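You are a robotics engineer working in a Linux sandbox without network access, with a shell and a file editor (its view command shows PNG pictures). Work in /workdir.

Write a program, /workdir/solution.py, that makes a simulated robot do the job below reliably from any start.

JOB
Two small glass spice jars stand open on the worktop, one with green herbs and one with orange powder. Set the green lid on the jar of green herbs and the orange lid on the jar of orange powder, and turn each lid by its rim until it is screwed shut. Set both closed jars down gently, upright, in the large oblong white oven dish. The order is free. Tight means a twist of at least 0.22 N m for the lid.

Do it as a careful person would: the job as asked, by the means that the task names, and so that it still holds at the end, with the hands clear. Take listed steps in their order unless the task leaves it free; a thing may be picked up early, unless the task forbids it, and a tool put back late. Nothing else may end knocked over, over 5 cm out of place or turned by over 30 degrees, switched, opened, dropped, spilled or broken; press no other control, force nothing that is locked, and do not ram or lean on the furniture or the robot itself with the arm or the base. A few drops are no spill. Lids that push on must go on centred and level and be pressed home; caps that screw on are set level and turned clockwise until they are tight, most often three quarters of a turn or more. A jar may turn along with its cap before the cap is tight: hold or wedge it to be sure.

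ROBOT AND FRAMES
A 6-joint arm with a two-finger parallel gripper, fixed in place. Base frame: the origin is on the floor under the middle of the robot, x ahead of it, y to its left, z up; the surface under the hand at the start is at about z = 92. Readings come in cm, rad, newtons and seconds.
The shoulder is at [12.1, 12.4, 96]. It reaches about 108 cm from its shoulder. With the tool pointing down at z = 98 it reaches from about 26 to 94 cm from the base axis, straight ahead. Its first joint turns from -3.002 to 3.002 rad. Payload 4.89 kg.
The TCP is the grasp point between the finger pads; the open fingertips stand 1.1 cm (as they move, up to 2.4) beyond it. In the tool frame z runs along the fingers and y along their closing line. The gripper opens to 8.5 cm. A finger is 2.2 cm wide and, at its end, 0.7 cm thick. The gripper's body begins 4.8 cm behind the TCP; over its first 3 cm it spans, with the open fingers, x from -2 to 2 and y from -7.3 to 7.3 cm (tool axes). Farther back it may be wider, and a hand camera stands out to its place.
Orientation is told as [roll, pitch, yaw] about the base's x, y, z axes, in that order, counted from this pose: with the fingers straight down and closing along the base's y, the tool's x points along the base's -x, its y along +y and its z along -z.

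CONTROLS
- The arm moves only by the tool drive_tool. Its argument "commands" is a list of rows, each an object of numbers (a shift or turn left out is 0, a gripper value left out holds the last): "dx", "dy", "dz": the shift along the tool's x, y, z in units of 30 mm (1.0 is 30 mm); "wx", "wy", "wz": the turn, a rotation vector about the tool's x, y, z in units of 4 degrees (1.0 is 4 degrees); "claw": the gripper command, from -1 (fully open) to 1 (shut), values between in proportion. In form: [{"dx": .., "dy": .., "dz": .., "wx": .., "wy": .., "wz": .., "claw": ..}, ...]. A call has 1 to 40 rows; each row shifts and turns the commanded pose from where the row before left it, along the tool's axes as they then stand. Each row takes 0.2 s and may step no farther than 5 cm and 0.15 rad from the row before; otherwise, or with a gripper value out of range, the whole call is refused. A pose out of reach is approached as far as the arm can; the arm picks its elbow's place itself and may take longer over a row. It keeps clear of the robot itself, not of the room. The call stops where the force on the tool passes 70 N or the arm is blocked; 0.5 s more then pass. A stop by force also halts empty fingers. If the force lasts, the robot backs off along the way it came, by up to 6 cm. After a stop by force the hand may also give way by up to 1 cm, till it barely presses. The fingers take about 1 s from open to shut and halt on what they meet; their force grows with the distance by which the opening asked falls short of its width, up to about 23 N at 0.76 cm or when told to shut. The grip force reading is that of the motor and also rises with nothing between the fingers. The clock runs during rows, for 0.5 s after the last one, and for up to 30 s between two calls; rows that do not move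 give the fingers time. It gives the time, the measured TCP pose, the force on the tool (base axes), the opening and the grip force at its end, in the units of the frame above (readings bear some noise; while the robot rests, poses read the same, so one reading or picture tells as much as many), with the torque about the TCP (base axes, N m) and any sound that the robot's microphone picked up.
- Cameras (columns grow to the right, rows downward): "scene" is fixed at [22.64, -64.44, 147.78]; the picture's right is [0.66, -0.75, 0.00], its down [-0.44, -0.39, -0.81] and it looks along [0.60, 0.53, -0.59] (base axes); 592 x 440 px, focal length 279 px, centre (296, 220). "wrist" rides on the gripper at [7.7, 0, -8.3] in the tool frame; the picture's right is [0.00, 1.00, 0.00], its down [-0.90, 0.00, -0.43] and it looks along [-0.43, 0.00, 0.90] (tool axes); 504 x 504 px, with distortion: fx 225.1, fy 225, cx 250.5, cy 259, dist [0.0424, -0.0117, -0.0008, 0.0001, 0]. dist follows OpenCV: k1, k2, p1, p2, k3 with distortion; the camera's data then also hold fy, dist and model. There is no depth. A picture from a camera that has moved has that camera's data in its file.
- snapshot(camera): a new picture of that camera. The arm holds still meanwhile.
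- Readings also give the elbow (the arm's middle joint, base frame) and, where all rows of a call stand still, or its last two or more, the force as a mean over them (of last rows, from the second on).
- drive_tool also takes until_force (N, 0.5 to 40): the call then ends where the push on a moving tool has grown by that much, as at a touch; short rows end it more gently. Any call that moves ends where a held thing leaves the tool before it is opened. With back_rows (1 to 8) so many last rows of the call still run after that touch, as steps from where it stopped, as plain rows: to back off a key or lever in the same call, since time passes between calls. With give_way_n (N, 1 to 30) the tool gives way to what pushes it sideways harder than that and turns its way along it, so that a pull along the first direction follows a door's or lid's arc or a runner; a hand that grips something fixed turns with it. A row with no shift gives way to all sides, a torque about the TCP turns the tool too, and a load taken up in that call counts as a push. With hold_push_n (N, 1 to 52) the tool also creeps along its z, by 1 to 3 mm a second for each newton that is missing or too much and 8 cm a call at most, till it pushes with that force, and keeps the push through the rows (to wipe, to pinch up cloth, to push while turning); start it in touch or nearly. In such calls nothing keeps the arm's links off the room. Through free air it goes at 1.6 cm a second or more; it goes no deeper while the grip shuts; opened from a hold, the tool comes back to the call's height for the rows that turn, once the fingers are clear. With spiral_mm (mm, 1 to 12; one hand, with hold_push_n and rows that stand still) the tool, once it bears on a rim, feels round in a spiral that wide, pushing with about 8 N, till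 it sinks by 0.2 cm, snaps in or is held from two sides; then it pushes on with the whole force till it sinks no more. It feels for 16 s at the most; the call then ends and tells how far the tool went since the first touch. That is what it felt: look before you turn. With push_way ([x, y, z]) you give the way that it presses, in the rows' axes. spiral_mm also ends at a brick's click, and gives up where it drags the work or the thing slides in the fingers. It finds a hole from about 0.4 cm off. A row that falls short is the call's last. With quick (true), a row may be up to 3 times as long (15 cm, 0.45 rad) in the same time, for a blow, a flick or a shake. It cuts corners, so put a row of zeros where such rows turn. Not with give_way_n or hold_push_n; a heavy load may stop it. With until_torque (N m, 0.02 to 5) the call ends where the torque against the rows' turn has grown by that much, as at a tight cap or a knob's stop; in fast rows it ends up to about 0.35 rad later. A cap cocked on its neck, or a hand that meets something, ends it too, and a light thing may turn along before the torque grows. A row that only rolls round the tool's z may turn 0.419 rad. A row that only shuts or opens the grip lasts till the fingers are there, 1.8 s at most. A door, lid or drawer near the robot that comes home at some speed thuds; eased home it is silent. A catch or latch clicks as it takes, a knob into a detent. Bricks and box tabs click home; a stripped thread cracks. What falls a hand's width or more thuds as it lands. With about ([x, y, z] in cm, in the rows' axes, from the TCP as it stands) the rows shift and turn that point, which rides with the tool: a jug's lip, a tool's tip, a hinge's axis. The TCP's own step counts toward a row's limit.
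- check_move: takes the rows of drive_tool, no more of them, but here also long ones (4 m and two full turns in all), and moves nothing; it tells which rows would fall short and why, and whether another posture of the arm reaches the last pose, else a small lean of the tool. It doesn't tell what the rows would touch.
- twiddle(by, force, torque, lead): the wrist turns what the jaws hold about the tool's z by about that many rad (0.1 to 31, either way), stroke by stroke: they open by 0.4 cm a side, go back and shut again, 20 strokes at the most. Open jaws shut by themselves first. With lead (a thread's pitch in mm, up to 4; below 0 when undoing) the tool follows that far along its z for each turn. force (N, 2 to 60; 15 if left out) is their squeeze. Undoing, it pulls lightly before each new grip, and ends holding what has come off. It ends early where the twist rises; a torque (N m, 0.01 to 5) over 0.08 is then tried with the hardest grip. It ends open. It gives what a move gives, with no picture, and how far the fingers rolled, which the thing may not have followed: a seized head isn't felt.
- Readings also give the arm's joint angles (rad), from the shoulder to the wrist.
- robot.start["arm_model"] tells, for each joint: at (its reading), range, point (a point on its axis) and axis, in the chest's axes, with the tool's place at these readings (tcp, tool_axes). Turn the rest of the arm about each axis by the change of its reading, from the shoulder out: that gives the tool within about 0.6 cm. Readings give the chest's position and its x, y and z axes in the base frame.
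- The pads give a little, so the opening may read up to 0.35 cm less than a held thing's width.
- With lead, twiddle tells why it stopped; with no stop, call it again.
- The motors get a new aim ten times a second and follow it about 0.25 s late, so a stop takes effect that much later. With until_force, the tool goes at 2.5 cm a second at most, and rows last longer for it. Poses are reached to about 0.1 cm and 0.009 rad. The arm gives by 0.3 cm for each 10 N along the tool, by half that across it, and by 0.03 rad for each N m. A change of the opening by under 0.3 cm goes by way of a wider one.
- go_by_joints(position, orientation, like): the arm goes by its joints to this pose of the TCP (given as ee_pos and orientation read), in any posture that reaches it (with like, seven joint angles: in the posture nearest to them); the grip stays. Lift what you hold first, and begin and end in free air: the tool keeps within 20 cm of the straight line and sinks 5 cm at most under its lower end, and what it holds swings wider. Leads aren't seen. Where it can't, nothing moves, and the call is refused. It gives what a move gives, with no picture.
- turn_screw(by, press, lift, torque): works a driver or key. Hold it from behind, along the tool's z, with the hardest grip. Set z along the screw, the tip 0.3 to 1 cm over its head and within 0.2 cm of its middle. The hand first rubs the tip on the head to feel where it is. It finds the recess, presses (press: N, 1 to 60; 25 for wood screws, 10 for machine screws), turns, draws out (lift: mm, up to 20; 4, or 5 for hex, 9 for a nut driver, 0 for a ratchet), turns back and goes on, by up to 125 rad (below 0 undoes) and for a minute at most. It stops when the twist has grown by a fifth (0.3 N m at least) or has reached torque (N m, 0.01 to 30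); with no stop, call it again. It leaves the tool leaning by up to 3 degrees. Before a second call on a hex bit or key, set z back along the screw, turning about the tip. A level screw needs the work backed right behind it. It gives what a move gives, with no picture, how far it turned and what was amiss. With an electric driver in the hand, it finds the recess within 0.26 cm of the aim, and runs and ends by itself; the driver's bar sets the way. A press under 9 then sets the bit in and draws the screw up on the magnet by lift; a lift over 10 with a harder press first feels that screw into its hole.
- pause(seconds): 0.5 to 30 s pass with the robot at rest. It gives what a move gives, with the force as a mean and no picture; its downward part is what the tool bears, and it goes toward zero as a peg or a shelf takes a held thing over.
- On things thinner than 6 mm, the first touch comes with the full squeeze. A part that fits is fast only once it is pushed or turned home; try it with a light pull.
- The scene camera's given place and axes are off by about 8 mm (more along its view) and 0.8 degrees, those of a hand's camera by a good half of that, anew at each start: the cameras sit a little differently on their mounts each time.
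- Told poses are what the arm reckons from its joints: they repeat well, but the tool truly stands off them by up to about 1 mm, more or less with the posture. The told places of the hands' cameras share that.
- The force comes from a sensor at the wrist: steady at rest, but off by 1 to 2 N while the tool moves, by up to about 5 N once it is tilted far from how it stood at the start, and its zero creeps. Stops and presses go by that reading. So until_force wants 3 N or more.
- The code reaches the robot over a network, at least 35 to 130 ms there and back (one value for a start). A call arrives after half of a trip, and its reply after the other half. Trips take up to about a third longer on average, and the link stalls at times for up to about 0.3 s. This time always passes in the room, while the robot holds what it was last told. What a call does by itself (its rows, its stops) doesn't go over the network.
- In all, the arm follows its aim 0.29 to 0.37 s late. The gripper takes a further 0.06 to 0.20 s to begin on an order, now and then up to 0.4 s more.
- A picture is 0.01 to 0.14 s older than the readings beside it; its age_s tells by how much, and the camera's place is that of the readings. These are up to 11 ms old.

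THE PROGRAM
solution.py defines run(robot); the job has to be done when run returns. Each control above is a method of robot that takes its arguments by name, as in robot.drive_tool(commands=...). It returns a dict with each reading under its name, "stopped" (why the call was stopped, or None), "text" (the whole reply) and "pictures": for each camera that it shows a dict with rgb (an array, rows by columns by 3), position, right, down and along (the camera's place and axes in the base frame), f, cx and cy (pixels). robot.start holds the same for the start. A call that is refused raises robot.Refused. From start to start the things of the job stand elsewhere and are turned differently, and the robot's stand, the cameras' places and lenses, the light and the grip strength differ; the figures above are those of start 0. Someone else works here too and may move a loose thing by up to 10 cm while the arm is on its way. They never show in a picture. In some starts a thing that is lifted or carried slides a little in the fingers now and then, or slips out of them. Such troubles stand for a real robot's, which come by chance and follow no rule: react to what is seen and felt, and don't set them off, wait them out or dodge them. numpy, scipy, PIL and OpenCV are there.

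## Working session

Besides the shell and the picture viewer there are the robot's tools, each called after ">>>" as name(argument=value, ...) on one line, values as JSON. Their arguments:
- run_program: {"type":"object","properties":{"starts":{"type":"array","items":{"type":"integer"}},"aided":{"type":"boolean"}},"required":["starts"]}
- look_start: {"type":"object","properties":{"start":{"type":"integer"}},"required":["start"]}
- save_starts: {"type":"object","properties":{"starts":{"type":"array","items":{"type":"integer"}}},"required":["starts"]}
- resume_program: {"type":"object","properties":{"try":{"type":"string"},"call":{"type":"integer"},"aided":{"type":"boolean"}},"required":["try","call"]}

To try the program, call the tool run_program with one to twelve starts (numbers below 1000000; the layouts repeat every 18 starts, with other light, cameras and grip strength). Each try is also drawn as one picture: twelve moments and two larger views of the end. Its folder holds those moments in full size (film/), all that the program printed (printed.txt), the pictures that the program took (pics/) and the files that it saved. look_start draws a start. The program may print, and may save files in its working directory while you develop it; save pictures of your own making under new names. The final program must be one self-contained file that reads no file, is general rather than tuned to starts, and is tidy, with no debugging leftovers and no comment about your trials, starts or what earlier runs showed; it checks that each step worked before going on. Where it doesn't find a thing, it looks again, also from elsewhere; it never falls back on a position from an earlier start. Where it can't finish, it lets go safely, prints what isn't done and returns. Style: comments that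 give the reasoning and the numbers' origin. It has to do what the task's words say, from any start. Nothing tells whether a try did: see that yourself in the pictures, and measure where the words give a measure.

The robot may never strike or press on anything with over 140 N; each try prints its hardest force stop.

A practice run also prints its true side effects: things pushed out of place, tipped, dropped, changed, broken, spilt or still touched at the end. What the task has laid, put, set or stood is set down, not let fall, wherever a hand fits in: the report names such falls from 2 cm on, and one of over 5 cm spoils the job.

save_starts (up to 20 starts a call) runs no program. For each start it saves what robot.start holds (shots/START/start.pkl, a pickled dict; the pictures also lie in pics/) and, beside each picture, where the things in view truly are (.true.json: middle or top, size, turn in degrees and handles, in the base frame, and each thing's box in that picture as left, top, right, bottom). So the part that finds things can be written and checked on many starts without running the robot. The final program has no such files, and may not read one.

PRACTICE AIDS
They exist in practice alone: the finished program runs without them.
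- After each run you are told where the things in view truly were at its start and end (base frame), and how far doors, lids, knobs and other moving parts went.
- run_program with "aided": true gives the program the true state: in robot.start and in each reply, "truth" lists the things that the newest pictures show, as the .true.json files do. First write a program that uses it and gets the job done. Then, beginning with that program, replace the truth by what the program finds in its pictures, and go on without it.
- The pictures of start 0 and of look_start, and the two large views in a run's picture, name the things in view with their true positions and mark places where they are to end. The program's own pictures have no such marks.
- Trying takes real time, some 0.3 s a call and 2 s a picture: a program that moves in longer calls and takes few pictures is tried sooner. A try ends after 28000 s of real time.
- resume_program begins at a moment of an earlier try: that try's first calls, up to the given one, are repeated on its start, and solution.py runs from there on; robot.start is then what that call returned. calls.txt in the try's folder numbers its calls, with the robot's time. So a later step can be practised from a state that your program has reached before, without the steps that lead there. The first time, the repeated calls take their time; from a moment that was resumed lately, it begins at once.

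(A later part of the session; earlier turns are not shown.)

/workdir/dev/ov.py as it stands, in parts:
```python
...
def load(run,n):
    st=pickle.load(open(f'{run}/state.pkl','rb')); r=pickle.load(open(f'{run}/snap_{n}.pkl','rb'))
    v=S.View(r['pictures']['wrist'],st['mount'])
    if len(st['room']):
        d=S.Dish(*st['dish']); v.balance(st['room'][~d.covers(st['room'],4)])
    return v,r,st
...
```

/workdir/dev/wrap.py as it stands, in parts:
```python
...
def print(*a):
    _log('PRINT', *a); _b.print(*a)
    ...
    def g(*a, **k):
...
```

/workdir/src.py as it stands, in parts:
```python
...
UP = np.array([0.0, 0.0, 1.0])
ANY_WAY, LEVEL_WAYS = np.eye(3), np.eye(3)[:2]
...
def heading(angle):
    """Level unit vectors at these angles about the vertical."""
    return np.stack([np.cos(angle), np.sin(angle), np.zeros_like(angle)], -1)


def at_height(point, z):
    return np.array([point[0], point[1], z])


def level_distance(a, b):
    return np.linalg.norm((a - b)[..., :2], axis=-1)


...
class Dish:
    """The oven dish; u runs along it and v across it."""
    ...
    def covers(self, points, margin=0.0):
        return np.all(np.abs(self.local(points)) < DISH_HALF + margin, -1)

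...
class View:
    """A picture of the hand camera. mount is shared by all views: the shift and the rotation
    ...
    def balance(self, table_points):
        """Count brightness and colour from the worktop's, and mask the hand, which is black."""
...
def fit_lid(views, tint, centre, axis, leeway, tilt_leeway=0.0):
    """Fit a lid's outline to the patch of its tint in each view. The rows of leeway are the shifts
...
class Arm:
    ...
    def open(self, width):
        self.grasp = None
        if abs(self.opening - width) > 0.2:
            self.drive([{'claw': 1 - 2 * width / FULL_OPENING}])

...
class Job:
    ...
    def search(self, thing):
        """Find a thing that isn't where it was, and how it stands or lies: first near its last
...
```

```bash
cd /workdir; cut -c1-200 runs/064_start75/log.txt | sed 's/ o [-0-9. ]* F/ F/' | grep "hold_pu\|PRINT\|> \(brace\|tighten\)\|until_f=4" | grep -v "hold_pu=2.00" | grep -v " 4 hold" | cut -c1-175 | head -100
```

```text
   #70 18 until_f=4.00 t 115.8 73.21 -18.52 104.5 F 0.4 1.1 1.0 M -0.12 0.09 0.03 op 3.84 20.8 j6 -2.604 STOP6: force on tool c s 73.1 -18.5 97.0 -172.0 0 l 73.1 -18.4 102.9 -
   #75 18 until_f=4.00 t 122.4 73.36 -18.49 104.5 F -0.4 0.0 0.3 M 0.05 -0.05 0.02 op 3.84 21.3 j6 -2.602 STOP5: force on tool c s 73.1 -18.6 97.0 -172.0 0 l 73.3 -18.3 102.9 
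   #80 18 until_f=4.00 t 129.1 73.25 -18.29 104.51 F 0.3 0.4 0.6 M -0.03 0.05 0.01 op 3.84 20.8 j6 -2.594 STOP6: force on tool c s 73.1 -18.5 97.0 -172.0 0 l 73.2 -18.1 102.9 
   #85 18 until_f=4.00 t 135.8 73.12 -18.34 104.5 F -0.3 0.1 0.2 M 0.0 -0.01 0.02 op 3.84 21.3 j6 -2.601 STOP6: force on tool c s 73.1 -18.5 97.0 -172.0 0 l 73.0 -18.2 102.9 -
   #90 18 until_f=4.00 t 142.8 73.09 -18.48 104.48 F 0.6 1.2 0.6 M -0.14 0.12 0.05 op 3.84 20.7 j6 -2.606 STOP6: force on tool c s 73.1 -18.5 97.0 -172.0 0 l 73.0 -18.3 102.9 
   #95 18 until_f=4.00 t 149.5 73.11 -18.57 104.5 F 0.1 0.2 0.6 M -0.02 0.07 0.04 op 3.84 20.9 j6 -2.597 STOP6: force on tool c s 73.1 -18.5 97.0 -172.0 0 l 73.0 -18.4 102.9 -
   #100 18 until_f=4.00 t 157.6 73.12 -18.56 103.33 F -0.1 0.5 -0.5 M -0.06 -0.01 0.02 op 3.84 20.9 j6 -2.604 STOP13: force on tool  s 73.0 -18.4 97.0 -172.0 0 l 73.0 -18.4 10
  #104 20 until_f=4.00 t 163.6 73.12 -18.56 103.34 F -0.2 0.7 0.6 M -0.06 0.02 0.02 op 3.84 21.6 j6 -2.604 STOP7: force on tool c s 73.0 -18.4 97.0 -172.0 0 l 73.0 -18.4 101.8
  #105 16 until_f=4.00 t 165.0 73.11 -18.56 103.34 F -0.3 0.7 0.5 M -0.08 -0.02 0.02 op 3.84 20.8 j6 -2.604 STOP4: force on tool c s 73.0 -18.4 97.0 -172.0 0 l 73.0 -18.4 101.
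  #110 22 hold_pu=20.00 until_t=0.11 t 177.6 73.3 -18.58 103.1 F -0.7 1.1 0.9 M -0.07 -0.01 -0.02 op 3.89 19.9 j6 2.046 STOP20: torque grew by s 73.2 -18.6 97.0 169.0 0 l 73.2
 > tighten <jar of orange powder [ 73.3  -18.58  97.2 ] ax[0. 0. 1.]> [[1.10,23,2],[1.25,23,2],[1.30,23,2]]
  #112 2 hold_pu=21.89 t 180.6 73.4 -18.65 103.02 F 0.6 -0.5 18.9 M -0.09 0.07 0.16 op 3.89 20.2 j6 2.838  s 73.3 -18.6 97.0 131.0 0 l 73.3 -18.6 101.5 -87.0 0
  #118 2 hold_pu=25.88 t 196.6 73.37 -18.66 103.02 F 0.1 0.1 20.3 M -0.15 0.1 0.18 op 3.89 20.8 j6 -1.004  s 73.3 -18.7 97.0 91.0 0 l 73.3 -18.7 101.5 -128.0 0
  #120 2 hold_pu=27.04 t 199.4 73.41 -18.67 102.7 F -0.8 -0.6 22.7 M -0.01 0.1 0.2 op 3.84 20.5 j6 -0.204  s 73.3 -18.6 97.0 51.0 0 l 73.3 -18.6 101.5 -169.0 0
  #128 2 hold_pu=28.84 t 213.9 73.4 -18.74 102.31 F -1.3 -0.1 20.6 M -0.1 0.16 0.19 op 3.89 21.2 j6 -1.004  s 73.4 -18.7 97.0 11.0 0 l 73.4 -18.7 101.5 151.0 0
  #136 2 hold_pu=29.87 t 228.4 73.45 -18.8 102.74 F -0.4 0.4 26.1 M 0.14 0.09 0.25 op 3.84 20.6 j6 -1.004  s 73.5 -18.8 97.0 -30.0 0 l 73.5 -18.8 101.5 110.0 0
  #144 10 hold_pu=28.62 until_t=0.23 t 244.7 73.53 -18.9 101.68 F -1.8 0.0 2.3 M 0.04 0.09 0.03 op 3.84 21.0 j6 -0.988 STOP9: torque grew by  s 73.5 -18.9 97.0 -64.0 0 l 73.5 
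  #149 10 hold_pu=28.89 until_t=0.26 t 255.6 73.56 -18.94 101.64 F -0.9 1.0 21.0 M 0.1 0.04 0.17 op 3.89 20.8 j6 -0.759  s 73.5 -19.0 97.0 -112.0 0 l 73.5 -18.9 101.5 27.0 0
  #155 10 hold_pu=27.68 until_t=0.24 t 268.6 73.59 -18.89 101.65 F 0.4 0.6 21.7 M 0.12 0.16 0.12 op 3.89 20.9 j6 -0.754  s 73.6 -18.9 97.0 -162.0 0 l 73.6 -18.9 101.5 -23.0 0
 PRINT [o 257 False G21]
 > brace <jar of orange powder [ 73.59 -18.89  97.2 ] ax[0. 0. 1.]>
    #184 40 until_f=4.00 t 315.1 52.41 -36.29 99.14 F 0.2 0.5 -0.2 M -0.02 0.12 0.05 op 4.28 20.8 j6 -2.204 STOP19: force on tool  s 52.4 -36.4 97.0 -106.0 0 l 52.4 -36.4 101.
    #185 34 until_f=4.00 t 316.4 52.41 -36.29 99.14 F 0.0 0.4 0.0 M -0.07 0.02 0.04 op 4.28 21.0 j6 -2.204 STOP3: force on tool c s 52.4 -36.4 97.0 -106.0 0 l 52.3 -36.4 101.5
  #197 20 until_f=4.00 t 335.8 52.41 -38.03 103.35 F 0.0 0.6 -2.3 M -0.08 0.02 0.03 op 3.92 20.6 j6 -2.62 STOP14: force on tool  s 52.4 -37.9 97.2 -106.0 1 l 52.4 -38.0 101.7 
  #198 7 until_f=4.00 t 337.4 52.41 -38.03 103.19 F -0.1 0.3 0.0 M 0.01 0.06 0.05 op 3.92 20.2 j6 -2.62 STOP5: force on tool c s 52.4 -37.9 97.0 -106.0 1 l 52.4 -38.0 101.5 33
  > tighten <jar of orange powder [ 52.41 -38.03  97.2 ] ax[0. 0. 1.]> [[1.30,23,2],[1.40,23,2],[1.35,12,8]] [-0.01 -1.   -0.  ]
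   #200 2 hold_pu=26.26 t 340.2 52.55 -38.1 102.86 F 1.7 4.0 18.2 M 0.18 0.02 0.25 op 3.92 20.5 j6 -1.824  s 52.6 -38.0 97.0 -147.0 0 l 52.6 -38.0 101.5 -8.0 0
   #202 2 hold_pu=28.70 t 343.0 52.55 -38.19 102.4 F 1.8 6.1 23.2 M 0.17 0.03 0.23 op 3.89 20.0 j6 -1.023  s 52.8 -38.2 97.0 173.0 0 l 52.8 -38.2 101.5 -48.0 0
   #210 8 hold_pu=27.54 t 359.3 52.67 -38.22 102.11 F 2.8 6.6 21.1 M 0.04 -0.29 0.24 op 3.89 20.7 j6 -0.138  s 52.9 -38.5 97.0 83.0 0 l 52.9 -38.5 101.5 -139.0 0
   #216 2 hold_pu=30.45 t 371.1 52.64 -38.53 102.1 F 0.5 -0.3 23.4 M 0.11 0.12 0.23 op 3.89 20.3 j6 -1.009  s 52.7 -38.5 97.0 43.0 0 l 52.7 -38.5 101.5 -180.0 0
   #222 2 hold_pu=27.82 t 381.2 52.8 -38.58 102.89 F 0.8 6.7 24.9 M 0.14 -0.03 0.27 op 3.89 20.8 j6 -1.004  s 52.9 -38.6 97.0 0.0 0 l 52.9 -38.6 101.5 138.0 0
   #224 2 hold_pu=29.12 t 384.1 52.84 -38.84 102.41 F 2.3 3.4 22.2 M 0.11 -0.23 0.17 op 3.89 20.4 j6 -0.206  s 53.0 -39.0 97.0 -45.0 0 l 53.0 -39.0 101.5 93.0 0
   #232 8 hold_pu=27.95 t 401.5 52.96 -38.94 102.1 F 2.5 4.6 24.4 M -0.04 -0.02 0.25 op 3.89 19.7 j6 -0.136  s 53.1 -39.0 97.0 -128.0 0 l 53.1 -39.0 101.5 9.0 0
   #238 2 hold_pu=30.60 t 413.0 52.87 -39.06 101.98 F 0.1 3.3 21.4 M 0.12 0.07 0.26 op 3.89 20.6 j6 -1.007  s 53.1 -39.0 97.0 -170.0 0 l 53.1 -39.0 101.5 -33.0 0
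   #244 2 hold_pu=26.91 t 423.4 52.94 -39.11 102.68 F 1.1 5.5 23.9 M 0.21 -0.08 0.29 op 3.84 20.7 j6 -1.011  s 53.3 -39.1 97.0 150.0 0 l 53.3 -39.1 101.5 -72.0 0
   #252 2 hold_pu=28.28 t 437.4 53.11 -39.2 102.88 F 2.0 4.7 25.8 M 0.1 -0.04 0.26 op 3.89 21.1 j6 -1.014  s 53.4 -39.2 97.0 106.0 0 l 53.4 -39.2 101.5 -117.0 0
   #254 8 hold_pu=28.49 t 441.4 53.13 -39.44 101.72 F 2.0 2.5 23.9 M -0.17 0.18 0.24 op 3.84 20.1 j6 0.668  s 53.1 -39.8 97.0 26.0 0 l 53.1 -39.8 101.5 163.0 0
   #260 2 hold_pu=30.16 t 454.0 53.06 -39.53 102.42 F 0.2 -0.2 23.4 M 0.0 0.14 0.23 op 3.92 20.6 j6 -1.012  s 52.8 -39.6 97.0 -17.0 0 l 52.8 -39.6 101.5 120.0 0
   #268 10 hold_pu=28.21 until_t=0.24 t 468.5 53.21 -39.63 102.49 F -0.8 0.2 0.3 M 0.05 0.07 0.05 op 3.84 20.7 j6 -1.368 STOP6: torque grew by  s 53.0 -39.7 97.0 -33.0 0 l 53.
  PRINT [o 259 True G21]
   #308 40 until_f=4.00 t 541.7 56.88 -52.42 99.69 F 0.5 0.2 -0.5 M -0.05 0.05 0.04 op 4.28 21.0 j6 -2.396 STOP19: force on tool  s 56.9 -52.6 97.6 -36.0 0 l 56.9 -52.6 102.1 
   #309 34 until_f=4.00 t 543.1 56.88 -52.42 99.69 F 1.0 0.4 -0.3 M -0.08 0.09 0.05 op 4.28 20.6 j6 -2.396 STOP4: force on tool c s 56.9 -52.6 97.6 -36.0 0 l 56.9 -52.6 102.1 
    #334 40 until_f=4.00 t 583.4 74.86 -17.74 98.87 F -0.1 1.0 0.2 M -0.17 0.0 0.03 op 4.28 21.1 j6 -2.349 STOP20: force on tool  s 75.0 -18.1 97.0 -152.0 0
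    #335 34 until_f=4.00 t 584.9 74.86 -17.74 98.87 F -0.1 0.7 0.6 M -0.14 -0.03 0.03 op 4.28 21.1 j6 -2.349 STOP4: force on tool c s 75.0 -18.1 97.0 -152.0 0
   #374 18 until_f=4.00 t 642.4 74.95 -17.98 103.29 F 0.2 0.4 -0.4 M -0.05 0.04 0.05 op 3.84 20.6 j6 -2.601 STOP16: force on tool  s 75.0 -18.0 97.0 -152.0 0 l 75.0 -18.0 101.
  #378 20 until_f=4.00 t 648.5 74.95 -17.96 103.28 F -0.9 0.5 -0.6 M -0.05 -0.11 0.05 op 3.84 20.8 j6 -2.599 STOP7: force on tool c s 75.0 -18.0 97.0 -152.0 0 l 75.0 -18.0 101
  #379 16 until_f=4.00 t 649.9 74.94 -17.96 103.28 F -0.3 0.2 -0.7 M -0.03 -0.05 0.06 op 3.84 19.7 j6 -2.599 STOP4: force on tool c s 75.0 -18.0 97.0 -152.0 0 l 75.0 -18.0 101
  #384 22 hold_pu=20.00 until_t=0.09 t 661.4 75.08 -18.03 103.16 F 0.2 0.7 0.0 M -0.1 -0.03 0.04 op 3.84 20.5 j6 1.81 STOP20: torque grew by s 75.1 -18.0 97.0 -155.0 0 l 75.1 
 > tighten <jar of green herbs [ 75.08 -18.03  97.2 ] ax[-0.  0.  1.]> [[1.10,23,2],[1.25,23,2],[1.30,23,2]]
  #386 2 hold_pu=22.55 t 664.2 75.14 -18.09 103.12 F -0.4 -0.6 22.8 M 0.02 -0.1 0.21 op 3.84 21.1 j6 2.602  s 75.1 -18.1 97.0 162.0 0 l 75.1 -18.1 101.5 33.0 0
  #392 2 hold_pu=25.88 t 680.6 75.15 -18.08 102.84 F -2.6 -1.1 23.7 M -0.03 -0.03 0.2 op 3.89 21.0 j6 -1.005  s 75.1 -18.1 97.0 116.0 0 l 75.1 -18.1 101.5 -13.0 0
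  #394 2 hold_pu=27.30 t 683.5 75.16 -18.04 102.45 F -0.3 0.3 19.7 M 0.01 -0.08 0.19 op 3.89 20.7 j6 -0.204  s 75.1 -18.0 97.0 73.0 0 l 75.1 -18.0 101.5 -58.0 0
  #402 2 hold_pu=29.54 t 697.9 75.22 -18.08 102.34 F -0.2 0.3 23.0 M -0.14 0.0 0.19 op 3.84 20.9 j6 -1.011  s 75.2 -18.1 97.0 32.0 0 l 75.2 -18.1 101.5 -99.0 0
  #410 2 hold_pu=29.43 t 711.9 75.25 -18.13 102.85 F -1.2 -0.2 24.7 M 0.18 -0.07 0.25 op 3.89 20.4 j6 -1.016  s 75.3 -18.1 97.0 -12.0 0 l 75.3 -18.1 101.5 -143.0 0
  #412 10 hold_pu=27.54 until_t=0.17 t 714.5 75.32 -18.18 102.78 F -1.4 0.5 1.9 M -0.01 0.01 0.03 op 3.89 20.8 j6 -0.97 STOP2: torque grew by  s 75.4 -18.1 97.0 -14.0 0 l 75.4
 PRINT [g 254 True G21]
 > brace <jar of green herbs [ 75.32 -18.18  97.2 ] ax[-0.  0.  1.]>
    #443 40 until_f=4.00 t 763.7 51.62 -38.24 99.13 F -0.4 0.3 -0.1 M -0.03 -0.05 0.03 op 4.15 20.2 j6 -2.398 STOP20: force on tool  s 51.6 -38.3 97.0 39.0 0 l 51.6 -38.3 101.
    #444 33 until_f=4.00 t 765.0 51.62 -38.24 99.13 F -0.3 0.9 -0.2 M -0.13 -0.04 0.05 op 4.15 19.8 j6 -2.398 STOP4: force on tool c s 51.6 -38.3 97.0 39.0 0 l 51.6 -38.3 101.
  #456 21 until_f=4.00 t 783.5 51.66 -39.89 103.38 F 0.3 0.1 -2.6 M -0.01 0.07 0.03 op 3.89 20.6 j6 -2.621 STOP14: force on tool  s 51.6 -39.8 97.3 39.0 1 l 51.7 -39.9 101.7 -
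  #457 7 until_f=4.00 t 785.2 51.65 -39.9 103.15 F 0.4 0.5 -0.8 M -0.1 0.01 0.03 op 3.89 20.4 j6 -2.62 STOP6: force on tool c s 51.6 -39.8 97.0 39.0 2 l 51.6 -39.9 101.5 -92.0
  > tighten <jar of green herbs [ 51.65 -39.9   97.2 ] ax[0. 0. 1.]> [[1.30,23,2],[1.40,23,2],[1.35,12,8]] [ 0.01 -1.   -0.  ]
   #459 2 hold_pu=26.52 t 788.0 51.68 -40.0 102.51 F 0.1 4.3 19.7 M 0.04 0.04 0.24 op 3.89 20.6 j6 -1.826  s 51.8 -39.9 97.0 0.0 0 l 51.8 -39.9 101.5 -133.0 0
   #467 2 hold_pu=29.54 t 800.8 51.77 -40.07 102.77 F 1.3 4.0 26.0 M 0.14 -0.09 0.24 op 3.89 20.3 j6 -1.016  s 52.0 -40.0 97.0 -42.0 0 l 52.0 -40.0 101.5 -175.0 0
   #475 8 hold_pu=27.41 t 815.7 51.84 -40.17 101.79 F 3.7 4.8 19.7 M 0.02 -0.19 0.24 op 3.89 20.9 j6 -0.134  s 52.1 -40.4 97.0 -126.0 0 l 52.1 -40.4 101.5 99.0 0
   #481 2 hold_pu=29.29 t 826.8 51.81 -40.42 102.59 F -1.5 0.7 25.4 M 0.03 0.09 0.23 op 3.89 21.4 j6 -1.004  s 51.8 -40.4 97.0 -169.0 0 l 51.8 -40.4 101.5 56.0 0
   #489 2 hold_pu=27.04 t 840.3 51.85 -40.44 102.66 F 0.7 4.8 18.4 M 0.12 -0.08 0.22 op 3.92 20.3 j6 -1.007  s 52.0 -40.4 97.0 150.0 0 l 52.0 -40.4 101.5 14.0 0
   #497 2 hold_pu=28.56 t 854.3 51.95 -40.51 102.57 F 0.4 5.4 22.6 M 0.05 -0.18 0.22 op 3.84 19.4 j6 -1.009  s 52.2 -40.5 97.0 113.0 0 l 52.2 -40.5 101.5 -23.0 0
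   #505 8 hold_pu=29.03 t 868.9 52.03 -40.6 101.64 F 3.2 5.5 24.8 M 0.09 -0.07 0.27 op 3.84 20.8 j6 -0.136  s 52.3 -40.9 97.0 35.0 0 l 52.3 -40.9 101.5 -101.0 0
   #511 2 hold_pu=30.16 t 880.7 52.01 -40.91 102.53 F -1.1 1.9 23.0 M -0.11 -0.21 0.23 op 3.84 20.2 j6 -1.005  s 52.1 -40.9 97.0 -11.0 0 l 52.1 -40.9 101.5 -147.0 0
   #519 2 hold_pu=27.30 t 894.1 52.1 -40.98 102.61 F 0.9 5.5 17.2 M -0.05 -0.16 0.25 op 3.92 20.4 j6 -1.011  s 52.3 -40.9 97.0 -49.0 0 l 52.3 -40.9 101.5 174.0 0
   #527 2 hold_pu=28.98 t 909.0 52.19 -41.01 102.6 F 0.8 6.4 24.8 M 0.15 -0.09 0.26 op 3.89 20.4 j6 -1.009  s 52.4 -41.0 97.0 -90.0 0 l 52.4 -41.0 101.5 133.0 0
   #535 8 hold_pu=28.08 t 924.6 52.28 -41.03 101.66 F 3.3 7.4 21.0 M 0.0 -0.3 0.27 op 3.84 20.1 j6 -0.141  s 52.6 -41.3 97.0 -172.0 0 l 52.6 -41.3 101.5 51.0 0
   #541 2 hold_pu=30.16 t 936.0 52.3 -41.37 102.61 F 0.0 2.7 26.4 M 0.02 -0.12 0.17 op 3.89 21.3 j6 -0.998  s 52.4 -41.4 97.0 144.0 0 l 52.4 -41.4 101.4 6.0 0
   #549 10 hold_pu=28.62 until_t=0.18 t 950.8 52.4 -41.41 102.15 F 0.0 0.4 -1.4 M -0.03 0.06 0.02 op 3.89 20.1 j6 -1.511 STOP4: torque grew by  s 52.5 -41.4 97.1 134.0 0 l 52.
   #554 10 hold_pu=27.81 until_t=0.24 t 958.3 52.4 -41.47 102.89 F -0.9 -0.9 1.0 M -0.02 -0.01 0.02 op 3.89 20.8 j6 -1.707 STOP3: torque grew by  s 52.5 -41.4 97.0 132.0 0 l 5
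  PRINT [g 260 True G21]
   #582 40 until_f=4.00 t 1005.1 46.66 -54.24 99.77 F 0.5 0.2 -0.7 M -0.13 0.08 0.04 op 4.2 20.3 j6 0.995 STOP21: force on tool  s 46.6 -54.3 97.6 99.0 0 l 46.6 -54.3 102.1 -3
   #583 34 until_f=4.00 t 1006.4 46.63 -54.22 99.77 F 0.0 0.8 -1.1 M -0.11 0.05 0.04 op 4.2 21.4 j6 0.995 STOP3: force on tool c s 46.6 -54.3 97.6 99.0 0 l 46.6 -54.3 102.1 -3
 PRINT The jar of orange powder is done.
 PRINT The jar of green herbs is done.
```

```bash
cd /workdir && grep -n "^ *> \|PRINT" runs/064_start74/log.txt | grep -v "grip_lid" | cut -c1-150 | head -80
```

```text
1: > survey 
27: > set_upright <jar of orange powder [56.54 -5.34 97.  ] ax[0. 0. 1.]>
28: > cap <jar of orange powder [56.54 -5.34 97.  ] ax[0. 0. 1.]>
29:  > set_upright <orange lid [65.2  9.6 92.9] ax[0. 0. 1.]>
30:  > pick <orange lid [65.2  9.6 92.9] ax[0. 0. 1.]>
33:   > find <orange lid [65.2  9.6 92.9] ax[0. 0. 1.]> -2.46
62:  > seat <jar of orange powder [56.54 -5.34 97.  ] ax[0. 0. 1.]>
63:   > find <jar of orange powder [56.54 -5.34 97.  ] ax[0. 0. 1.]> 2.23
131:   > find <jar of orange powder [56.55 -5.32 97.  ] ax[0. 0. 1.]> 2.23
354: > run_down <jar of orange powder [56.64 -5.66 97.2 ] ax[0. 0. 1.]>
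360: > tighten <jar of orange powder [56.7  -5.77 97.2 ] ax[0. 0. 1.]> [[1.10,23,2],[1.25,23,2],[1.30,23,2]]
416: PRINT [o 256 False G26]
421: > brace <jar of orange powder [57.57 -6.2  97.2 ] ax[0. 0. 1.]>
422:  > carry_to_dish <jar of orange powder [57.57 -6.2  97.2 ] ax[0. 0. 1.]> <function Job.brace.<locals>.<lambda> at 0x7f906b61bc40>
423:   > pick <jar of orange powder [57.57 -6.2  97.2 ] ax[0. 0. 1.]>
425:    > find <jar of orange powder [57.57 -6.2  97.2 ] ax[0. 0. 1.]> 0.82
461:   > put [[ 66.72 -36.06  92.  ],[ 66.82 -34.06  92.  ],[ 66.62 -38.06  92.  ]]
471:   > find <jar of orange powder [ 66.73 -35.98  97.2 ] ax[-0. -0.  1.]> 1.88
485:  > tighten <jar of orange powder [ 65.13 -35.93  97.2 ] ax[-0. -0.  1.]> [[1.30,23,2],[1.40,23,2],[1.35,12,8]] [-1.    0.05  0.  ]
562:  PRINT [o 260 True G26]
567: > carry_to_dish <jar of orange powder [ 64.51 -37.15  97.2 ] ax[-0. -0.  1.]> <bound method Job.dish_spots of <<run_path>.Job object at 0x7f906b7
568:  > pick <jar of orange powder [ 64.51 -37.15  97.2 ] ax[-0. -0.  1.]>
570:   > find <jar of orange powder [ 64.51 -37.15  97.2 ] ax[-0. -0.  1.]> 0.04
640:  > put a15
650: > set_upright <jar of green herbs [ 84.18 -16.92  97.  ] ax[0. 0. 1.]>
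651: > cap <jar of green herbs [ 84.18 -16.92  97.  ] ax[0. 0. 1.]>
652:  > set_upright <green lid [81.48 -6.22 92.9 ] ax[0. 0. 1.]>
653:  > pick <green lid [81.48 -6.22 92.9 ] ax[0. 0. 1.]>
656:   > find <green lid [81.48 -6.22 92.9 ] ax[0. 0. 1.]> -0.26
685:  > seat <jar of green herbs [ 84.18 -16.92  97.  ] ax[0. 0. 1.]>
686:   > find <jar of green herbs [ 84.18 -16.92  97.  ] ax[0. 0. 1.]> 2.22
749: > run_down <jar of green herbs [ 84.53 -17.19  97.2 ] ax[0. 0. 1.]>
755: > tighten <jar of green herbs [ 84.6  -17.14  97.2 ] ax[0. 0. 1.]> [[1.10,23,2],[1.25,23,2],[1.30,23,2]]
811: PRINT [g 258 False G26]
816: > brace <jar of green herbs [ 84.69 -17.55  97.2 ] ax[0. 0. 1.]>
817:  > carry_to_dish <jar of green herbs [ 84.69 -17.55  97.2 ] ax[0. 0. 1.]> <function Job.brace.<locals>.<lambda> at 0x7f906b61b6a0>
818:   > pick <jar of green herbs [ 84.69 -17.55  97.2 ] ax[0. 0. 1.]>
820:    > find <jar of green herbs [ 84.69 -17.55  97.2 ] ax[0. 0. 1.]> 0.01
856:   > put [[ 65.89 -35.61  92.  ],[ 65.96 -33.62  92.  ],[ 65.81 -37.61  92.  ]]
866:   > find <jar of green herbs [ 65.94 -35.58  97.2 ] ax[0. 0. 1.]> 1.87
880:  > tighten <jar of green herbs [ 64.52 -35.59  97.2 ] ax[0. 0. 1.]> [[1.30,23,2],[1.40,23,2],[1.35,12,8]] [-1.    0.04  0.  ]
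938:  PRINT [g 264 True G26]
946: > carry_to_dish <jar of green herbs [ 63.63 -36.38  97.2 ] ax[0. 0. 1.]> <bound method Job.dish_spots of <<run_path>.Job object at 0x7f906b7b9400
947:  > pick <jar of green herbs [ 63.63 -36.38  97.2 ] ax[0. 0. 1.]>
949:   > find <jar of green herbs [ 63.63 -36.38  97.2 ] ax[0. 0. 1.]> 0.04
987:  > put a15
997: > inspect [<jar of orange powder [ 51.49 -30.1   97.8 ] ax[0. 0. 1.]>,<jar of green herbs [ 50.41 -40.04  97.8 ] ax[0. 0. 1.]>]
1010:  > locate [V35,V36,V37] <jar of orange powder [ 51.49 -30.1   97.8 ] ax[0. 0. 1.]>
1013:  > locate [V35,V36,V37] <jar of green herbs [ 50.41 -40.04  97.8 ] ax[0. 0. 1.]>
1017: PRINT The jar of orange powder is done.
1018: PRINT The jar of green herbs is done.
```

```bash
cd /workdir && sed -n 1,140p runs/064_start74/log.txt | cut -c1-210 | sed 's/ o [-0-9. ]* F/ F/' | grep "pinpoint\|fit_lid\|until_f\|> \|snap" | cut -c1-200; sed -n 140,360p runs/064_start74/log.txt | grep "until_f" | cut -c1-230| sed 's/ o [-0-9. ]* F/ F/' | awk '{print $1,$6,$7,$8, $(NF-11),$(NF-10),$(NF-9),$(NF-8),$(NF-6),$(NF-5),$(NF-4),$(NF-3),$(NF-2),$NF}'; cat dev/seatstat.py
```

```text
 > survey 
  #2 snap 1
  #4 snap 2
  #6 snap 3
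  #8 snap 4
  #10 snap 5
  #12 snap 6
  #14 snap 7
  = find_dish [V1,V2,V3] -> Dish([ 52.09 -35.3 ] 87.0)
  #17 snap 8
  #19 snap 9
  #21 snap 10
 > set_upright <jar of orange powder [56.54 -5.34 97.  ] ax[0. 0. 1.]>
 > cap <jar of orange powder [56.54 -5.34 97.  ] ax[0. 0. 1.]>
  > set_upright <orange lid [65.2  9.6 92.9] ax[0. 0. 1.]>
  > pick <orange lid [65.2  9.6 92.9] ax[0. 0. 1.]>
   = plan_grasp <orange lid [65.2  9.6 92.9] ax[0. 0. 1.]> -> P([65.2   9.6  94.46] y-2.46 l0.00)
   > find <orange lid [65.2  9.6 92.9] ax[0. 0. 1.]> -2.46
    #24 snap 11
     = fit_lid [V11] orange lid [65.2 10.  92.9] [0. 0. 1.] a2 -> [[65.23 10.06 92.9 ],[0. 0. 1.],0.51]
    = pinpoint V11 <orange lid [65.2  9.6 92.9] ax[0. 0. 1.]> -> [[65.23 10.06 92.9 ],True]
   = plan_grasp <orange lid [65.23 10.06 92.9 ] ax[0. 0. 1.]> -> P([65.23 10.06 94.46] y-2.45 l0.00)
   #26 21 until_f=6.00 t 51.3 65.29 10.05 97.21 F 0.5 0.0 0.8 M -0.02 0.04 0.01 op 6.32 0.1 j6 2.398  l 65.1 9.9 92.9 -45.0 0
   #27 snap 12
    = fit_lid [V12] orange lid [65.03  9.86 92.9 ] [0. 0. 1.] a2 -> [[65.2   9.98 92.9 ],[0. 0. 1.],0.29]
   = pinpoint V12 <orange lid [65.23 10.06 92.9 ] ax[0. 0. 1.]> -> [[65.2   9.98 92.9 ],True]
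   #28 6 until_f=6.00 t 53.4 65.15 10.05 94.46 F 0.9 -0.7 -0.1 M 0.1 0.12 0.0 op 6.32 0.0 j6 2.4  l 65.1 9.9 92.9 -45.0 0
   = weigh  -> -0.13
    = weigh 1 -> -0.20
   = bears_jar -0.13 False -> False
  > seat <jar of orange powder [56.54 -5.34 97.  ] ax[0. 0. 1.]>
   > find <jar of orange powder [56.54 -5.34 97.  ] ax[0. 0. 1.]> 2.23
    #44 snap 13
    = fit_lid [V] orange lid [ 51.51   0.22 105.66] [-0.  0.  1.] a2 -> [[ 51.53   0.24 106.04],[-0.  0.  1.],1.16]
    = pinpoint V13 <jar of orange powder [56.54 -5.34 97.  ] ax[0. 0. 1.]> -> [[56.55 -5.32 98.5 ],True]
   #46 3 until_f=6.00 t 84.3 56.55 -5.4 106.04 F 0.0 -0.3 0.0 M 0.04 -0.01 -0.01 op 3.86 26.3 j6 -2.608  s 56.4 -5.4 97.0 -127.0 0 l 56.3 -5.2 104.5 -136.0 0
   = weigh  -> 0.09
   #57 18 until_f=4.00 t 98.0 56.57 -5.39 104.47 F 0.3 0.1 1.1 M -0.02 0.06 -0.01 op 3.86 26.5 j6 -2.602 STOP5: force on tool c s 56.4 -5.4 97.0 -127.0 0 l 56.4 -5.2 102.9 -136.0 0
    = weigh 1 -> -0.18
   = bears_jar 0.09 False -> False
   #62 18 until_f=4.00 t 104.2 56.67 -5.39 104.49 F 0.7 0.0 0.5 M 0.02 0.1 0.01 op 3.86 26.8 j6 -2.606 STOP4: force on tool c s 56.4 -5.4 97.0 -127.0 0 l 56.5 -5.2 102.9 -136.0 0
    = weigh 1 -> -0.31
   = bears_jar 0.09 False -> False
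   #67 18 until_f=4.00 t 110.5 56.6 -5.17 104.5 F 0.5 0.2 0.2 M -0.04 0.03 -0.01 op 3.86 26.7 j6 -2.599 STOP5: force on tool c s 56.4 -5.4 97.0 -127.0 0 l 56.4 -5.0 102.9 -136.0 1
    = weigh 1 -> 0.19
   = bears_jar 0.09 False -> False
   #72 18 until_f=4.00 t 116.7 56.5 -5.24 104.5 F 1.0 -0.2 0.6 M 0.05 0.13 -0.01 op 3.86 26.1 j6 -2.601 STOP5: force on tool c s 56.4 -5.4 97.0 -127.0 0 l 56.3 -5.0 102.9 -136.0 0
    = weigh 1 -> 0.01
   = bears_jar 0.09 False -> False
   #77 18 until_f=4.00 t 123.3 56.39 -5.33 104.49 F 0.3 -0.2 0.9 M 0.05 0.05 -0.02 op 3.86 26.3 j6 -2.601 STOP4: force on tool c s 56.4 -5.4 97.0 -127.0 0 l 56.2 -5.1 102.9 -136.0 1
    = weigh 1 -> 0.21
   = bears_jar 0.09 False -> False
   #82 18 until_f=4.00 t 129.5 56.44 -5.49 104.5 F 0.4 -0.2 0.9 M 0.01 0.04 0.0 op 3.86 26.9 j6 -2.606 STOP4: force on tool c s 56.4 -5.4 97.0 -127.0 0 l 56.2 -5.2 102.9 -136.0 0
    = weigh 1 -> -0.25
   = bears_jar 0.09 False -> False
   #87 18 until_f=4.00 t 135.8 56.61 -5.46 104.47 F 0.5 0.3 0.9 M -0.07 0.04 -0.01 op 3.86 26.4 j6 -2.602 STOP5: force on tool c s 56.4 -5.4 97.0 -127.0 0 l 56.4 -5.3 102.9 -136.0 1
    = weigh 1 -> -0.40
   = bears_jar 0.09 False -> False
   > find <jar of orange powder [56.55 -5.32 97.  ] ax[0. 0. 1.]> 2.23
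    #93 snap 14
    = fit_lid [V] orange lid [ 51.52   0.15 106.06] [0. 0. 1.] a2 -> [[ 51.52   0.16 106.05],[0. 0. 1.],1.19]
    = pinpoint V14 <jar of orange powder [56.55 -5.32 97.  ] ax[0. 0. 1.]> -> [[56.53 -5.33 98.5 ],True]
   #95 3 until_f=6.00 t 145.2 56.48 -5.38 106.04 F 0.8 -0.1 -0.1 M 0.01 0.11 0.0 op 3.86 25.8 j6 -2.604  s 56.4 -5.4 97.0 -127.0 0 l 56.3 -5.2 104.5 -136.0 1
#106 56.51 -5.35 104.46 s 56.4 -5.4 97.0 0 l 56.3 -5.1 102.9 0
#111 56.64 -5.35 104.49 s 56.4 -5.4 97.0 0 l 56.5 -5.1 102.9 0
#128 56.59 -5.2 104.47 s 56.4 -5.4 97.0 0 l 56.4 -5.0 102.9 0
#133 56.42 -5.27 104.49 s 56.4 -5.4 97.0 0 l 56.2 -5.0 102.9 0
#150 56.39 -5.38 104.48 s 56.4 -5.4 97.0 0 l 56.2 -5.2 102.9 0
#167 56.46 -5.43 104.47 s 56.4 -5.4 97.0 0 l 56.3 -5.2 102.9 0
#172 56.62 -5.49 104.47 s 56.4 -5.4 97.0 0 l 56.4 -5.3 102.9 0
#177 56.86 -5.32 104.49 s 56.4 -5.4 97.0 0 l 56.7 -5.1 102.9 0
#194 56.77 -5.2 104.48 s 56.4 -5.4 97.0 0 l 56.6 -5.0 102.9 0
#199 56.58 -5.07 104.47 s 56.4 -5.4 97.0 0 l 56.4 -4.8 102.9 0
#216 56.41 -5.06 104.48 s 56.4 -5.4 97.0 0 l 56.2 -4.8 102.9 0
#221 56.29 -5.22 104.5 s 56.4 -5.4 97.0 0 l 56.1 -5.0 102.9 0
#226 56.19 -5.31 104.49 s 56.4 -5.4 97.0 0 l 56.0 -5.1 102.9 0
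#243 56.23 -5.54 104.48 s 56.4 -5.4 97.0 0 l 56.0 -5.3 102.9 0
#260 56.39 -5.65 104.48 s 56.4 -5.4 97.0 0 l 56.2 -5.4 102.9 0
#265 56.61 -5.66 103.36 s 56.4 -5.5 97.0 1 l 56.4 -5.4 101.8 1
#269 56.61 -5.68 103.36 s 56.5 -5.5 97.0 1 l 56.4 -5.5 101.8 1
#270 56.61 -5.68 103.36 s 56.5 -5.5 97.0 1 l 56.4 -5.5 101.8 1
import glob,re,sys
import numpy as np
rows=[]
for f in sorted(glob.glob('runs/0[45]*_start*/log.txt')):
    L=open(f).read().split('\n')
    i=0
    while i<len(L):
        if L[i].strip().startswith('> seat'):
            ind=len(L[i])-len(L[i].lstrip()); seq=[]; i+=1
            while i<len(L) and len(L[i])-len(L[i].lstrip())>ind:
                if '= weigh' in L[i]:
                    w=float(L[i].split('->')[1])
                    m=re.search(r' s (\S+) (\S+) (\S+) ',L[i-1])
                    seq.append((w, float(m.group(3)) if m else None))
                if '> find' in L[i] and seq: rows.append((f,seq)); seq=[]
                i+=1
            if seq: rows.append((f,seq))
        else: i+=1
ref=[];rim=[];up=[]
for f,s in rows:
    if s[0][1] is None: continue
    print(f[5:16], ' '.join(f"{w:.2f}{'*' if z and z>97.2 else ''}" for w,z in s))
    ref.append(s[0][0]); rim+=[w-s[0][0] for w,z in s[1:] if z and z<=97.2]; up+=[w-s[0][0] for w,z in s[1:] if z and z>97.2]
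print(len(ref),np.mean(ref),np.std(ref)); print(len(rim),np.mean(rim),np.std(rim),max(rim)); print(len(up),np.mean(up),np.std(up),min(up))
```

```bash
cd /workdir && cat > dev/seat2.py <<'EOF'
import glob,re,sys
import numpy as np
num=r'(-?[\d.]+)'
def vec(s): return np.array([float(x) for x in s.split()])
for f in sorted(sum((glob.glob(f'runs/{p}*_start*/log.txt') for p in sys.argv[1:]),[])):
    L=open(f).read().split('\n'); i=0
    while i<len(L):
        if L[i].strip().startswith('> seat'):
            ind=len(L[i])-len(L[i].lstrip()); i+=1; g=None; n=0; first=None; jar=None
            while i<len(L) and len(L[i])-len(L[i].lstrip())>ind:
                l=L[i]
                m=re.search(r'fit_lid \[V\] \w+ lid \[([^\]]*)\].*-> \[\[([^\]]*)\],\[[^\]]*\],([\d.inf]+)',l)
                if m and n==0 and (g is None or g[2]>=1.2): g=(vec(m[1]),vec(m[2]),float(m[3]))
                m=re.search(r'pinpoint .*-> \[\[([^\]]*)\]',l)
                if m and n==0: jar=vec(m[1])
                if 'until_f=4' in l:
                    n+=1
                    if n==1:
                        m=re.search(r't \S+ (\S+) (\S+) (\S+) o \S+ \S+ (\S+) .* s (\S+) (\S+) .* l (\S+) (\S+) (\S+)',l)
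                        first=m and [float(x) for x in m.groups()]
                if 'until_f=6' in l and n==0: 
                    m=re.search(r't \S+ (\S+) (\S+) (\S+) o \S+ \S+ (\S+) .* s (\S+) (\S+) .* l (\S+) (\S+) (\S+)',l); hov=m and [float(x) for x in m.groups()]
                i+=1
            if first and g is not None and hov:
                h=np.array([np.cos(hov[3]),np.sin(hov[3])]); k=np.array([-h[1],h[0]])
                miss=np.array(hov[6:8])-hov[4:6]
                print(f[5:16],'hops',n,'gauge dz %.2f fit %.2f'%(g[1][2]-g[0][2],g[2]),'true dz %.2f'%(hov[8]-hov[2]+1.56),'miss along %.2f across %.2f'%(miss@h,miss@k), 'jar err %.2f %.2f'%((jar[:2]-hov[4:6])@h,(jar[:2]-hov[4:6])@k))
        else: i+=1
EOF
python3 dev/seat2.py 051 057 064
```

```text
051_start54 hops 4 gauge dz 0.15 fit 0.41 true dz 0.06 miss along 0.21 across -0.08 jar err 0.13 0.02
051_start54 hops 31 gauge dz 0.24 fit 1.04 true dz 0.05 miss along 0.21 across -0.07 jar err 0.04 -0.00
051_start54 hops 7 gauge dz 0.17 fit 0.69 true dz 0.06 miss along 0.14 across 0.02 jar err 0.06 0.03
051_start55 hops 6 gauge dz 0.24 fit 0.70 true dz 0.06 miss along 0.22 across -0.03 jar err 0.00 -0.10
051_start55 hops 6 gauge dz 0.22 fit 0.75 true dz -0.07 miss along 0.22 across -0.03 jar err -0.04 -0.07
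051_start56 hops 1 gauge dz -0.03 fit 0.54 true dz 0.04 miss along 0.00 across 0.00 jar err -0.01 0.05
051_start56 hops 1 gauge dz 0.14 fit 0.65 true dz -0.05 miss along -0.06 across -0.08 jar err -0.13 0.06
051_start57 hops 7 gauge dz 0.85 fit 0.66 true dz 1.00 miss along 0.17 across -0.11 jar err 0.05 -0.05
051_start57 hops 1 gauge dz 0.51 fit 0.43 true dz 0.48 miss along 0.00 across 0.00 jar err 0.15 0.03
051_start58 hops 3 gauge dz -0.23 fit 0.78 true dz -0.04 miss along -0.14 across -0.01 jar err -0.01 0.08
051_start58 hops 1 gauge dz -0.16 fit 1.12 true dz -0.07 miss along -0.22 across 0.02 jar err -0.04 0.06
051_start59 hops 1 gauge dz -0.03 fit 0.35 true dz 0.09 miss along 0.00 across 0.00 jar err -0.08 -0.05
051_start59 hops 1 gauge dz 0.02 fit 0.41 true dz 0.12 miss along -0.13 across -0.15 jar err -0.13 -0.12
051_start60 hops 1 gauge dz 0.14 fit 0.59 true dz 0.05 miss along 0.15 across -0.14 jar err 0.10 -0.01
051_start60 hops 1 gauge dz -0.05 fit 0.42 true dz 0.06 miss along 0.03 across -0.14 jar err 0.09 0.04
051_start61 hops 1 gauge dz -0.10 fit 0.52 true dz 0.00 miss along -0.21 across 0.07 jar err -0.08 0.06
051_start61 hops 4 gauge dz -0.21 fit 0.89 true dz 0.05 miss along -0.22 across 0.03 jar err -0.13 0.02
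051_start62 hops 2 gauge dz 0.07 fit 0.95 true dz 0.20 miss along -0.08 across 0.05 jar err -0.16 0.10
051_start62 hops 4 gauge dz -0.21 fit 0.62 true dz -0.05 miss along -0.22 across -0.02 jar err -0.21 -0.00
057_start54 hops 1 gauge dz 0.20 fit 0.52 true dz 0.01 miss along 0.28 across -0.01 jar err 0.15 0.00
057_start54 hops 6 gauge dz 0.15 fit 0.36 true dz 0.01 miss along 0.00 across 0.00 jar err 0.07 0.03
057_start57 hops 1 gauge dz -0.75 fit 0.81 true dz 0.01 miss along 0.00 across 0.00 jar err 1.68 9.25
057_start57 hops 1 gauge dz -0.03 fit 0.57 true dz 0.02 miss along 0.03 across -0.14 jar err 0.07 0.01
057_start62 hops 4 gauge dz 0.01 fit 0.84 true dz 0.10 miss along -0.08 across 0.05 jar err -0.18 0.09
057_start62 hops 8 gauge dz -0.03 fit 0.52 true dz 0.00 miss along -0.13 across -0.06 jar err -0.25 -0.02
057_start63 hops 11 gauge dz -0.14 fit 0.69 true dz 0.19 miss along -0.22 across 0.04 jar err -0.05 0.10
057_start63 hops 1 gauge dz 0.24 fit 0.64 true dz 0.29 miss along 0.09 across -0.05 jar err -0.04 0.14
057_start64 hops 7 gauge dz -0.57 fit 0.75 true dz 0.29 miss along 0.09 across -0.05 jar err -0.32 -5.28
057_start64 hops 4 gauge dz -0.02 fit 0.39 true dz 0.03 miss along 0.00 across 0.00 jar err 0.10 -0.07
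057_start65 hops 1 gauge dz 0.20 fit 0.55 true dz 0.01 miss along 0.08 across -0.06 jar err 0.00 -0.01
057_start65 hops 6 gauge dz 0.24 fit 1.03 true dz 0.03 miss along 0.16 across -0.12 jar err 0.00 -0.06
057_start66 hops 7 gauge dz 0.27 fit 0.55 true dz -0.10 miss along 0.00 across 0.00 jar err 0.04 0.05
057_start66 hops 1 gauge dz 0.14 fit 0.44 true dz -0.00 miss along 0.08 across -0.06 jar err 0.08 0.06
057_start67 hops 1 gauge dz -0.08 fit 0.52 true dz -0.07 miss along 0.00 across 0.00 jar err -0.01 0.12
057_start67 hops 4 gauge dz -0.08 fit 1.03 true dz 0.00 miss along -0.09 across 0.04 jar err 0.00 0.10
064_start54 hops 6 gauge dz 0.22 fit 0.57 true dz -0.09 miss along 0.28 across -0.01 jar err 0.15 -0.01
064_start54 hops 1 gauge dz 0.38 fit 0.36 true dz 0.33 miss along -0.06 across -0.08 jar err 0.06 0.06
064_start57 hops 7 gauge dz -0.74 fit 0.63 true dz 0.33 miss along -0.06 across -0.08 jar err 1.62 9.27
064_start57 hops 8 gauge dz 0.58 fit 0.38 true dz 0.45 miss along -0.06 across -0.08 jar err 0.05 -0.08
064_start68 hops 7 gauge dz 0.28 fit 1.15 true dz 0.28 miss along 0.22 across -0.05 jar err 0.14 -0.04
064_start68 hops 1 gauge dz 0.13 fit 0.84 true dz -0.00 miss along 0.08 across -0.06 jar err 0.07 0.04
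064_start69 hops 4 gauge dz -0.04 fit 0.92 true dz 0.02 miss along -0.22 across 0.01 jar err -0.06 0.12
064_start69 hops 4 gauge dz -0.01 fit 0.89 true dz -0.02 miss along -0.22 across 0.02 jar err -0.07 0.14
064_start70 hops 1 gauge dz 0.54 fit 0.67 true dz 0.49 miss along 0.00 across 0.00 jar err 0.10 0.13
064_start70 hops 1 gauge dz 0.09 fit 0.55 true dz -0.04 miss along 0.00 across 0.00 jar err 0.09 0.11
064_start71 hops 1 gauge dz 0.09 fit 0.37 true dz 0.04 miss along 0.02 across -0.14 jar err 0.06 -0.05
064_start71 hops 1 gauge dz 0.18 fit 0.48 true dz -0.10 miss along 0.00 across 0.00 jar err 0.09 0.01
064_start72 hops 7 gauge dz 0.30 fit 0.65 true dz -0.01 miss along 0.07 across -0.07 jar err -0.19 -0.12
064_start72 hops 5 gauge dz 0.23 fit 0.52 true dz -0.07 miss along 0.02 across -0.14 jar err -0.17 -0.23
064_start73 hops 7 gauge dz 0.60 fit 1.10 true dz 0.35 miss along 0.14 across 0.02 jar err 0.16 0.01
064_start73 hops 1 gauge dz 0.01 fit 0.32 true dz -0.04 miss along 0.00 across 0.00 jar err 0.05 -0.05
064_start74 hops 23 gauge dz 0.38 fit 1.16 true dz 0.02 miss along 0.22 across -0.04 jar err -0.03 -0.17
064_start74 hops 6 gauge dz 0.21 fit 0.94 true dz 0.02 miss along -0.06 across -0.08 jar err -0.11 -0.04
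064_start75 hops 7 gauge dz 0.28 fit 0.79 true dz -0.07 miss along 0.17 across -0.11 jar err 0.02 -0.13
064_start75 hops 1 gauge dz 0.08 fit 0.33 true dz 0.05 miss along 0.08 across -0.06 jar err 0.09 -0.10
```

```bash
cd /workdir && cat > dev/seat3.py <<'EOF'
import glob,re,sys,pickle
import numpy as np
sys.path.insert(0,'.')
from src import *
def vec(s): return np.array([float(x) for x in s.split()])
R=[]
for f in sorted(sum((glob.glob(f'runs/{p}*_start*/log.txt') for p in sys.argv[1:]),[])):
    d=f[:-7]; st=pickle.load(open(d+'state.pkl','rb'))
    L=open(f).read().split('\n')
    for i,l in enumerate(L):
        if not l.strip().startswith('> seat'): continue
        blk=L[i:i+14]
        n=next((re.search(r'snap (\d+)',x)[1] for x in blk if 'snap' in x),None)
        m=next((m for x in blk if (m:=re.search(r'fit_lid \[V\] (\w+ lid) \[([^\]]*)\].*-> \[\[([^\]]*)\]',x))),None)
        p=next((m for x in blk if (m:=re.search(r'pinpoint .*-> \[\[([^\]]*)\],True',x))),None)
        if not(n and m and p): continue
        s=pickle.load(open(d+f'snap_{n}.pkl','rb')); v=View(s['pictures']['wrist'],st['mount'])
        dish=Dish(*st['dish']); v.balance(st['room'][~dish.covers(st['room'],4)])
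        pre=vec(m[2]); jar=vec(p[1]); T=s.get('truth',[])
        tl=[np.array(t['centre']) for t in T if t['name']=='lid' and np.linalg.norm(np.array(t['centre'])-pre)<2.5]
        tj=[np.array(t['centre']) for t in T if t['name']=='spice jar' and level_distance(np.array(t['centre']),jar)<1]
        if not(tl and tj): continue
        tl,tj=tl[0],tj[0]; yaw=s['pose'][1][2]; A=np.array([heading(np.array(yaw)),heading(np.array(yaw+np.pi/2))])
        lv,_,mis=fit_lid([v],m[1],at_height(pre,tl[2]),UP,LEVEL_WAYS)
        lv0,_,mis0=fit_lid([v],m[1],pre,UP,LEVEL_WAYS)
        R.append(np.r_[A@(vec(m[3])-tl-jar+tj),A@(lv-tl-jar+tj),A@(lv0-tl-jar+tj),tl[2]-pre[2],np.linalg.norm(lv0-pre),mis,mis0])
R=np.array(R); np.set_printoptions(precision=2,suppress=True,linewidth=160)
ok=np.abs(R[:,6])<0.2
print(len(R),ok.sum()); print('old, level with true z, level with nominal z, true dz, shift, misfits'); print(R[ok].mean(0)); print(R[ok].std(0)); print(np.sort(R[ok,7])[-8:]); print(R[~ok])
EOF
python3 dev/seat3.py 03 04 051 057 064
```

```text
Traceback (most recent call last):
  File "/workdir/dev/seat3.py", line 8, in <module>
    d=f[:-7]; st=pickle.load(open(d+'state.pkl','rb'))
                             ~~~~^^^^^^^^^^^^^^^^^^^^
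FileNotFoundError: [Errno 2] No such file or directory: 'runs/030_start36/state.pkl'
```

```bash
cd /workdir && sed -i "s|    d=f\[:-7\]; st=|    d=f[:-7]\n    if not glob.glob(d+'state.pkl'): continue\n    st=|" dev/seat3.py && python3 dev/seat3.py 03 04 051 057 064
```

```text
Traceback (most recent call last):
  File "/workdir/dev/seat3.py", line 21, in <module>
    pre=vec(m[2]); jar=vec(p[1]); T=s.get('truth',[])
            ~^^^
IndexError: no such group
```

```bash
cd /workdir && sed -i "s|p=next((m for x in blk if (m:=re.search(r'pinpoint|p=next((q for x in blk if (q:=re.search(r'pinpoint|" dev/seat3.py && python3 dev/seat3.py 03 04 051 057 064
```

```text
55 45
old, level with true z, level with nominal z, true dz, shift, misfits
[-0.02  0.02  0.04  0.03  0.05  0.03  0.01  0.16  0.44  0.46]
[0.14 0.05 0.05 0.05 0.05 0.05 0.05 0.07 0.09 0.11]
[0.23 0.23 0.24 0.24 0.24 0.27 0.27 0.31]
[[-0.11  0.11  0.08  0.09  0.44  0.11  0.66  0.55  0.49  1.91]
 [ 0.   -0.01 -0.   -0.01  0.28 -0.02  0.52  0.28  0.35  1.8 ]
 [-0.21  0.03 -0.02  0.06 -0.61  0.25 -0.96  0.45  0.38  3.39]
 [-0.01 -0.08 -0.01 -0.05  0.13 -0.03  0.25  0.21  0.51  0.89]
 [-0.19  0.02  0.01 -0.02 -0.45  0.11 -0.84  0.27  0.38  2.51]
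 [-0.04  0.03  0.02  0.05  0.16  0.05  0.27  0.22  0.42  0.59]
 [-0.14 -0.05  0.09 -0.01 -0.53  0.16 -1.01  0.43  0.56  3.56]
 [-0.06  0.06  0.01  0.05  0.28  0.02  0.5   0.33  0.51  1.88]
 [ 0.03 -0.01  0.04  0.03  0.33  0.05  0.54  0.34  0.28  1.38]
 [-0.19  0.01 -0.01 -0.01  0.25 -0.06  0.42  0.45  0.32  1.03]]
```

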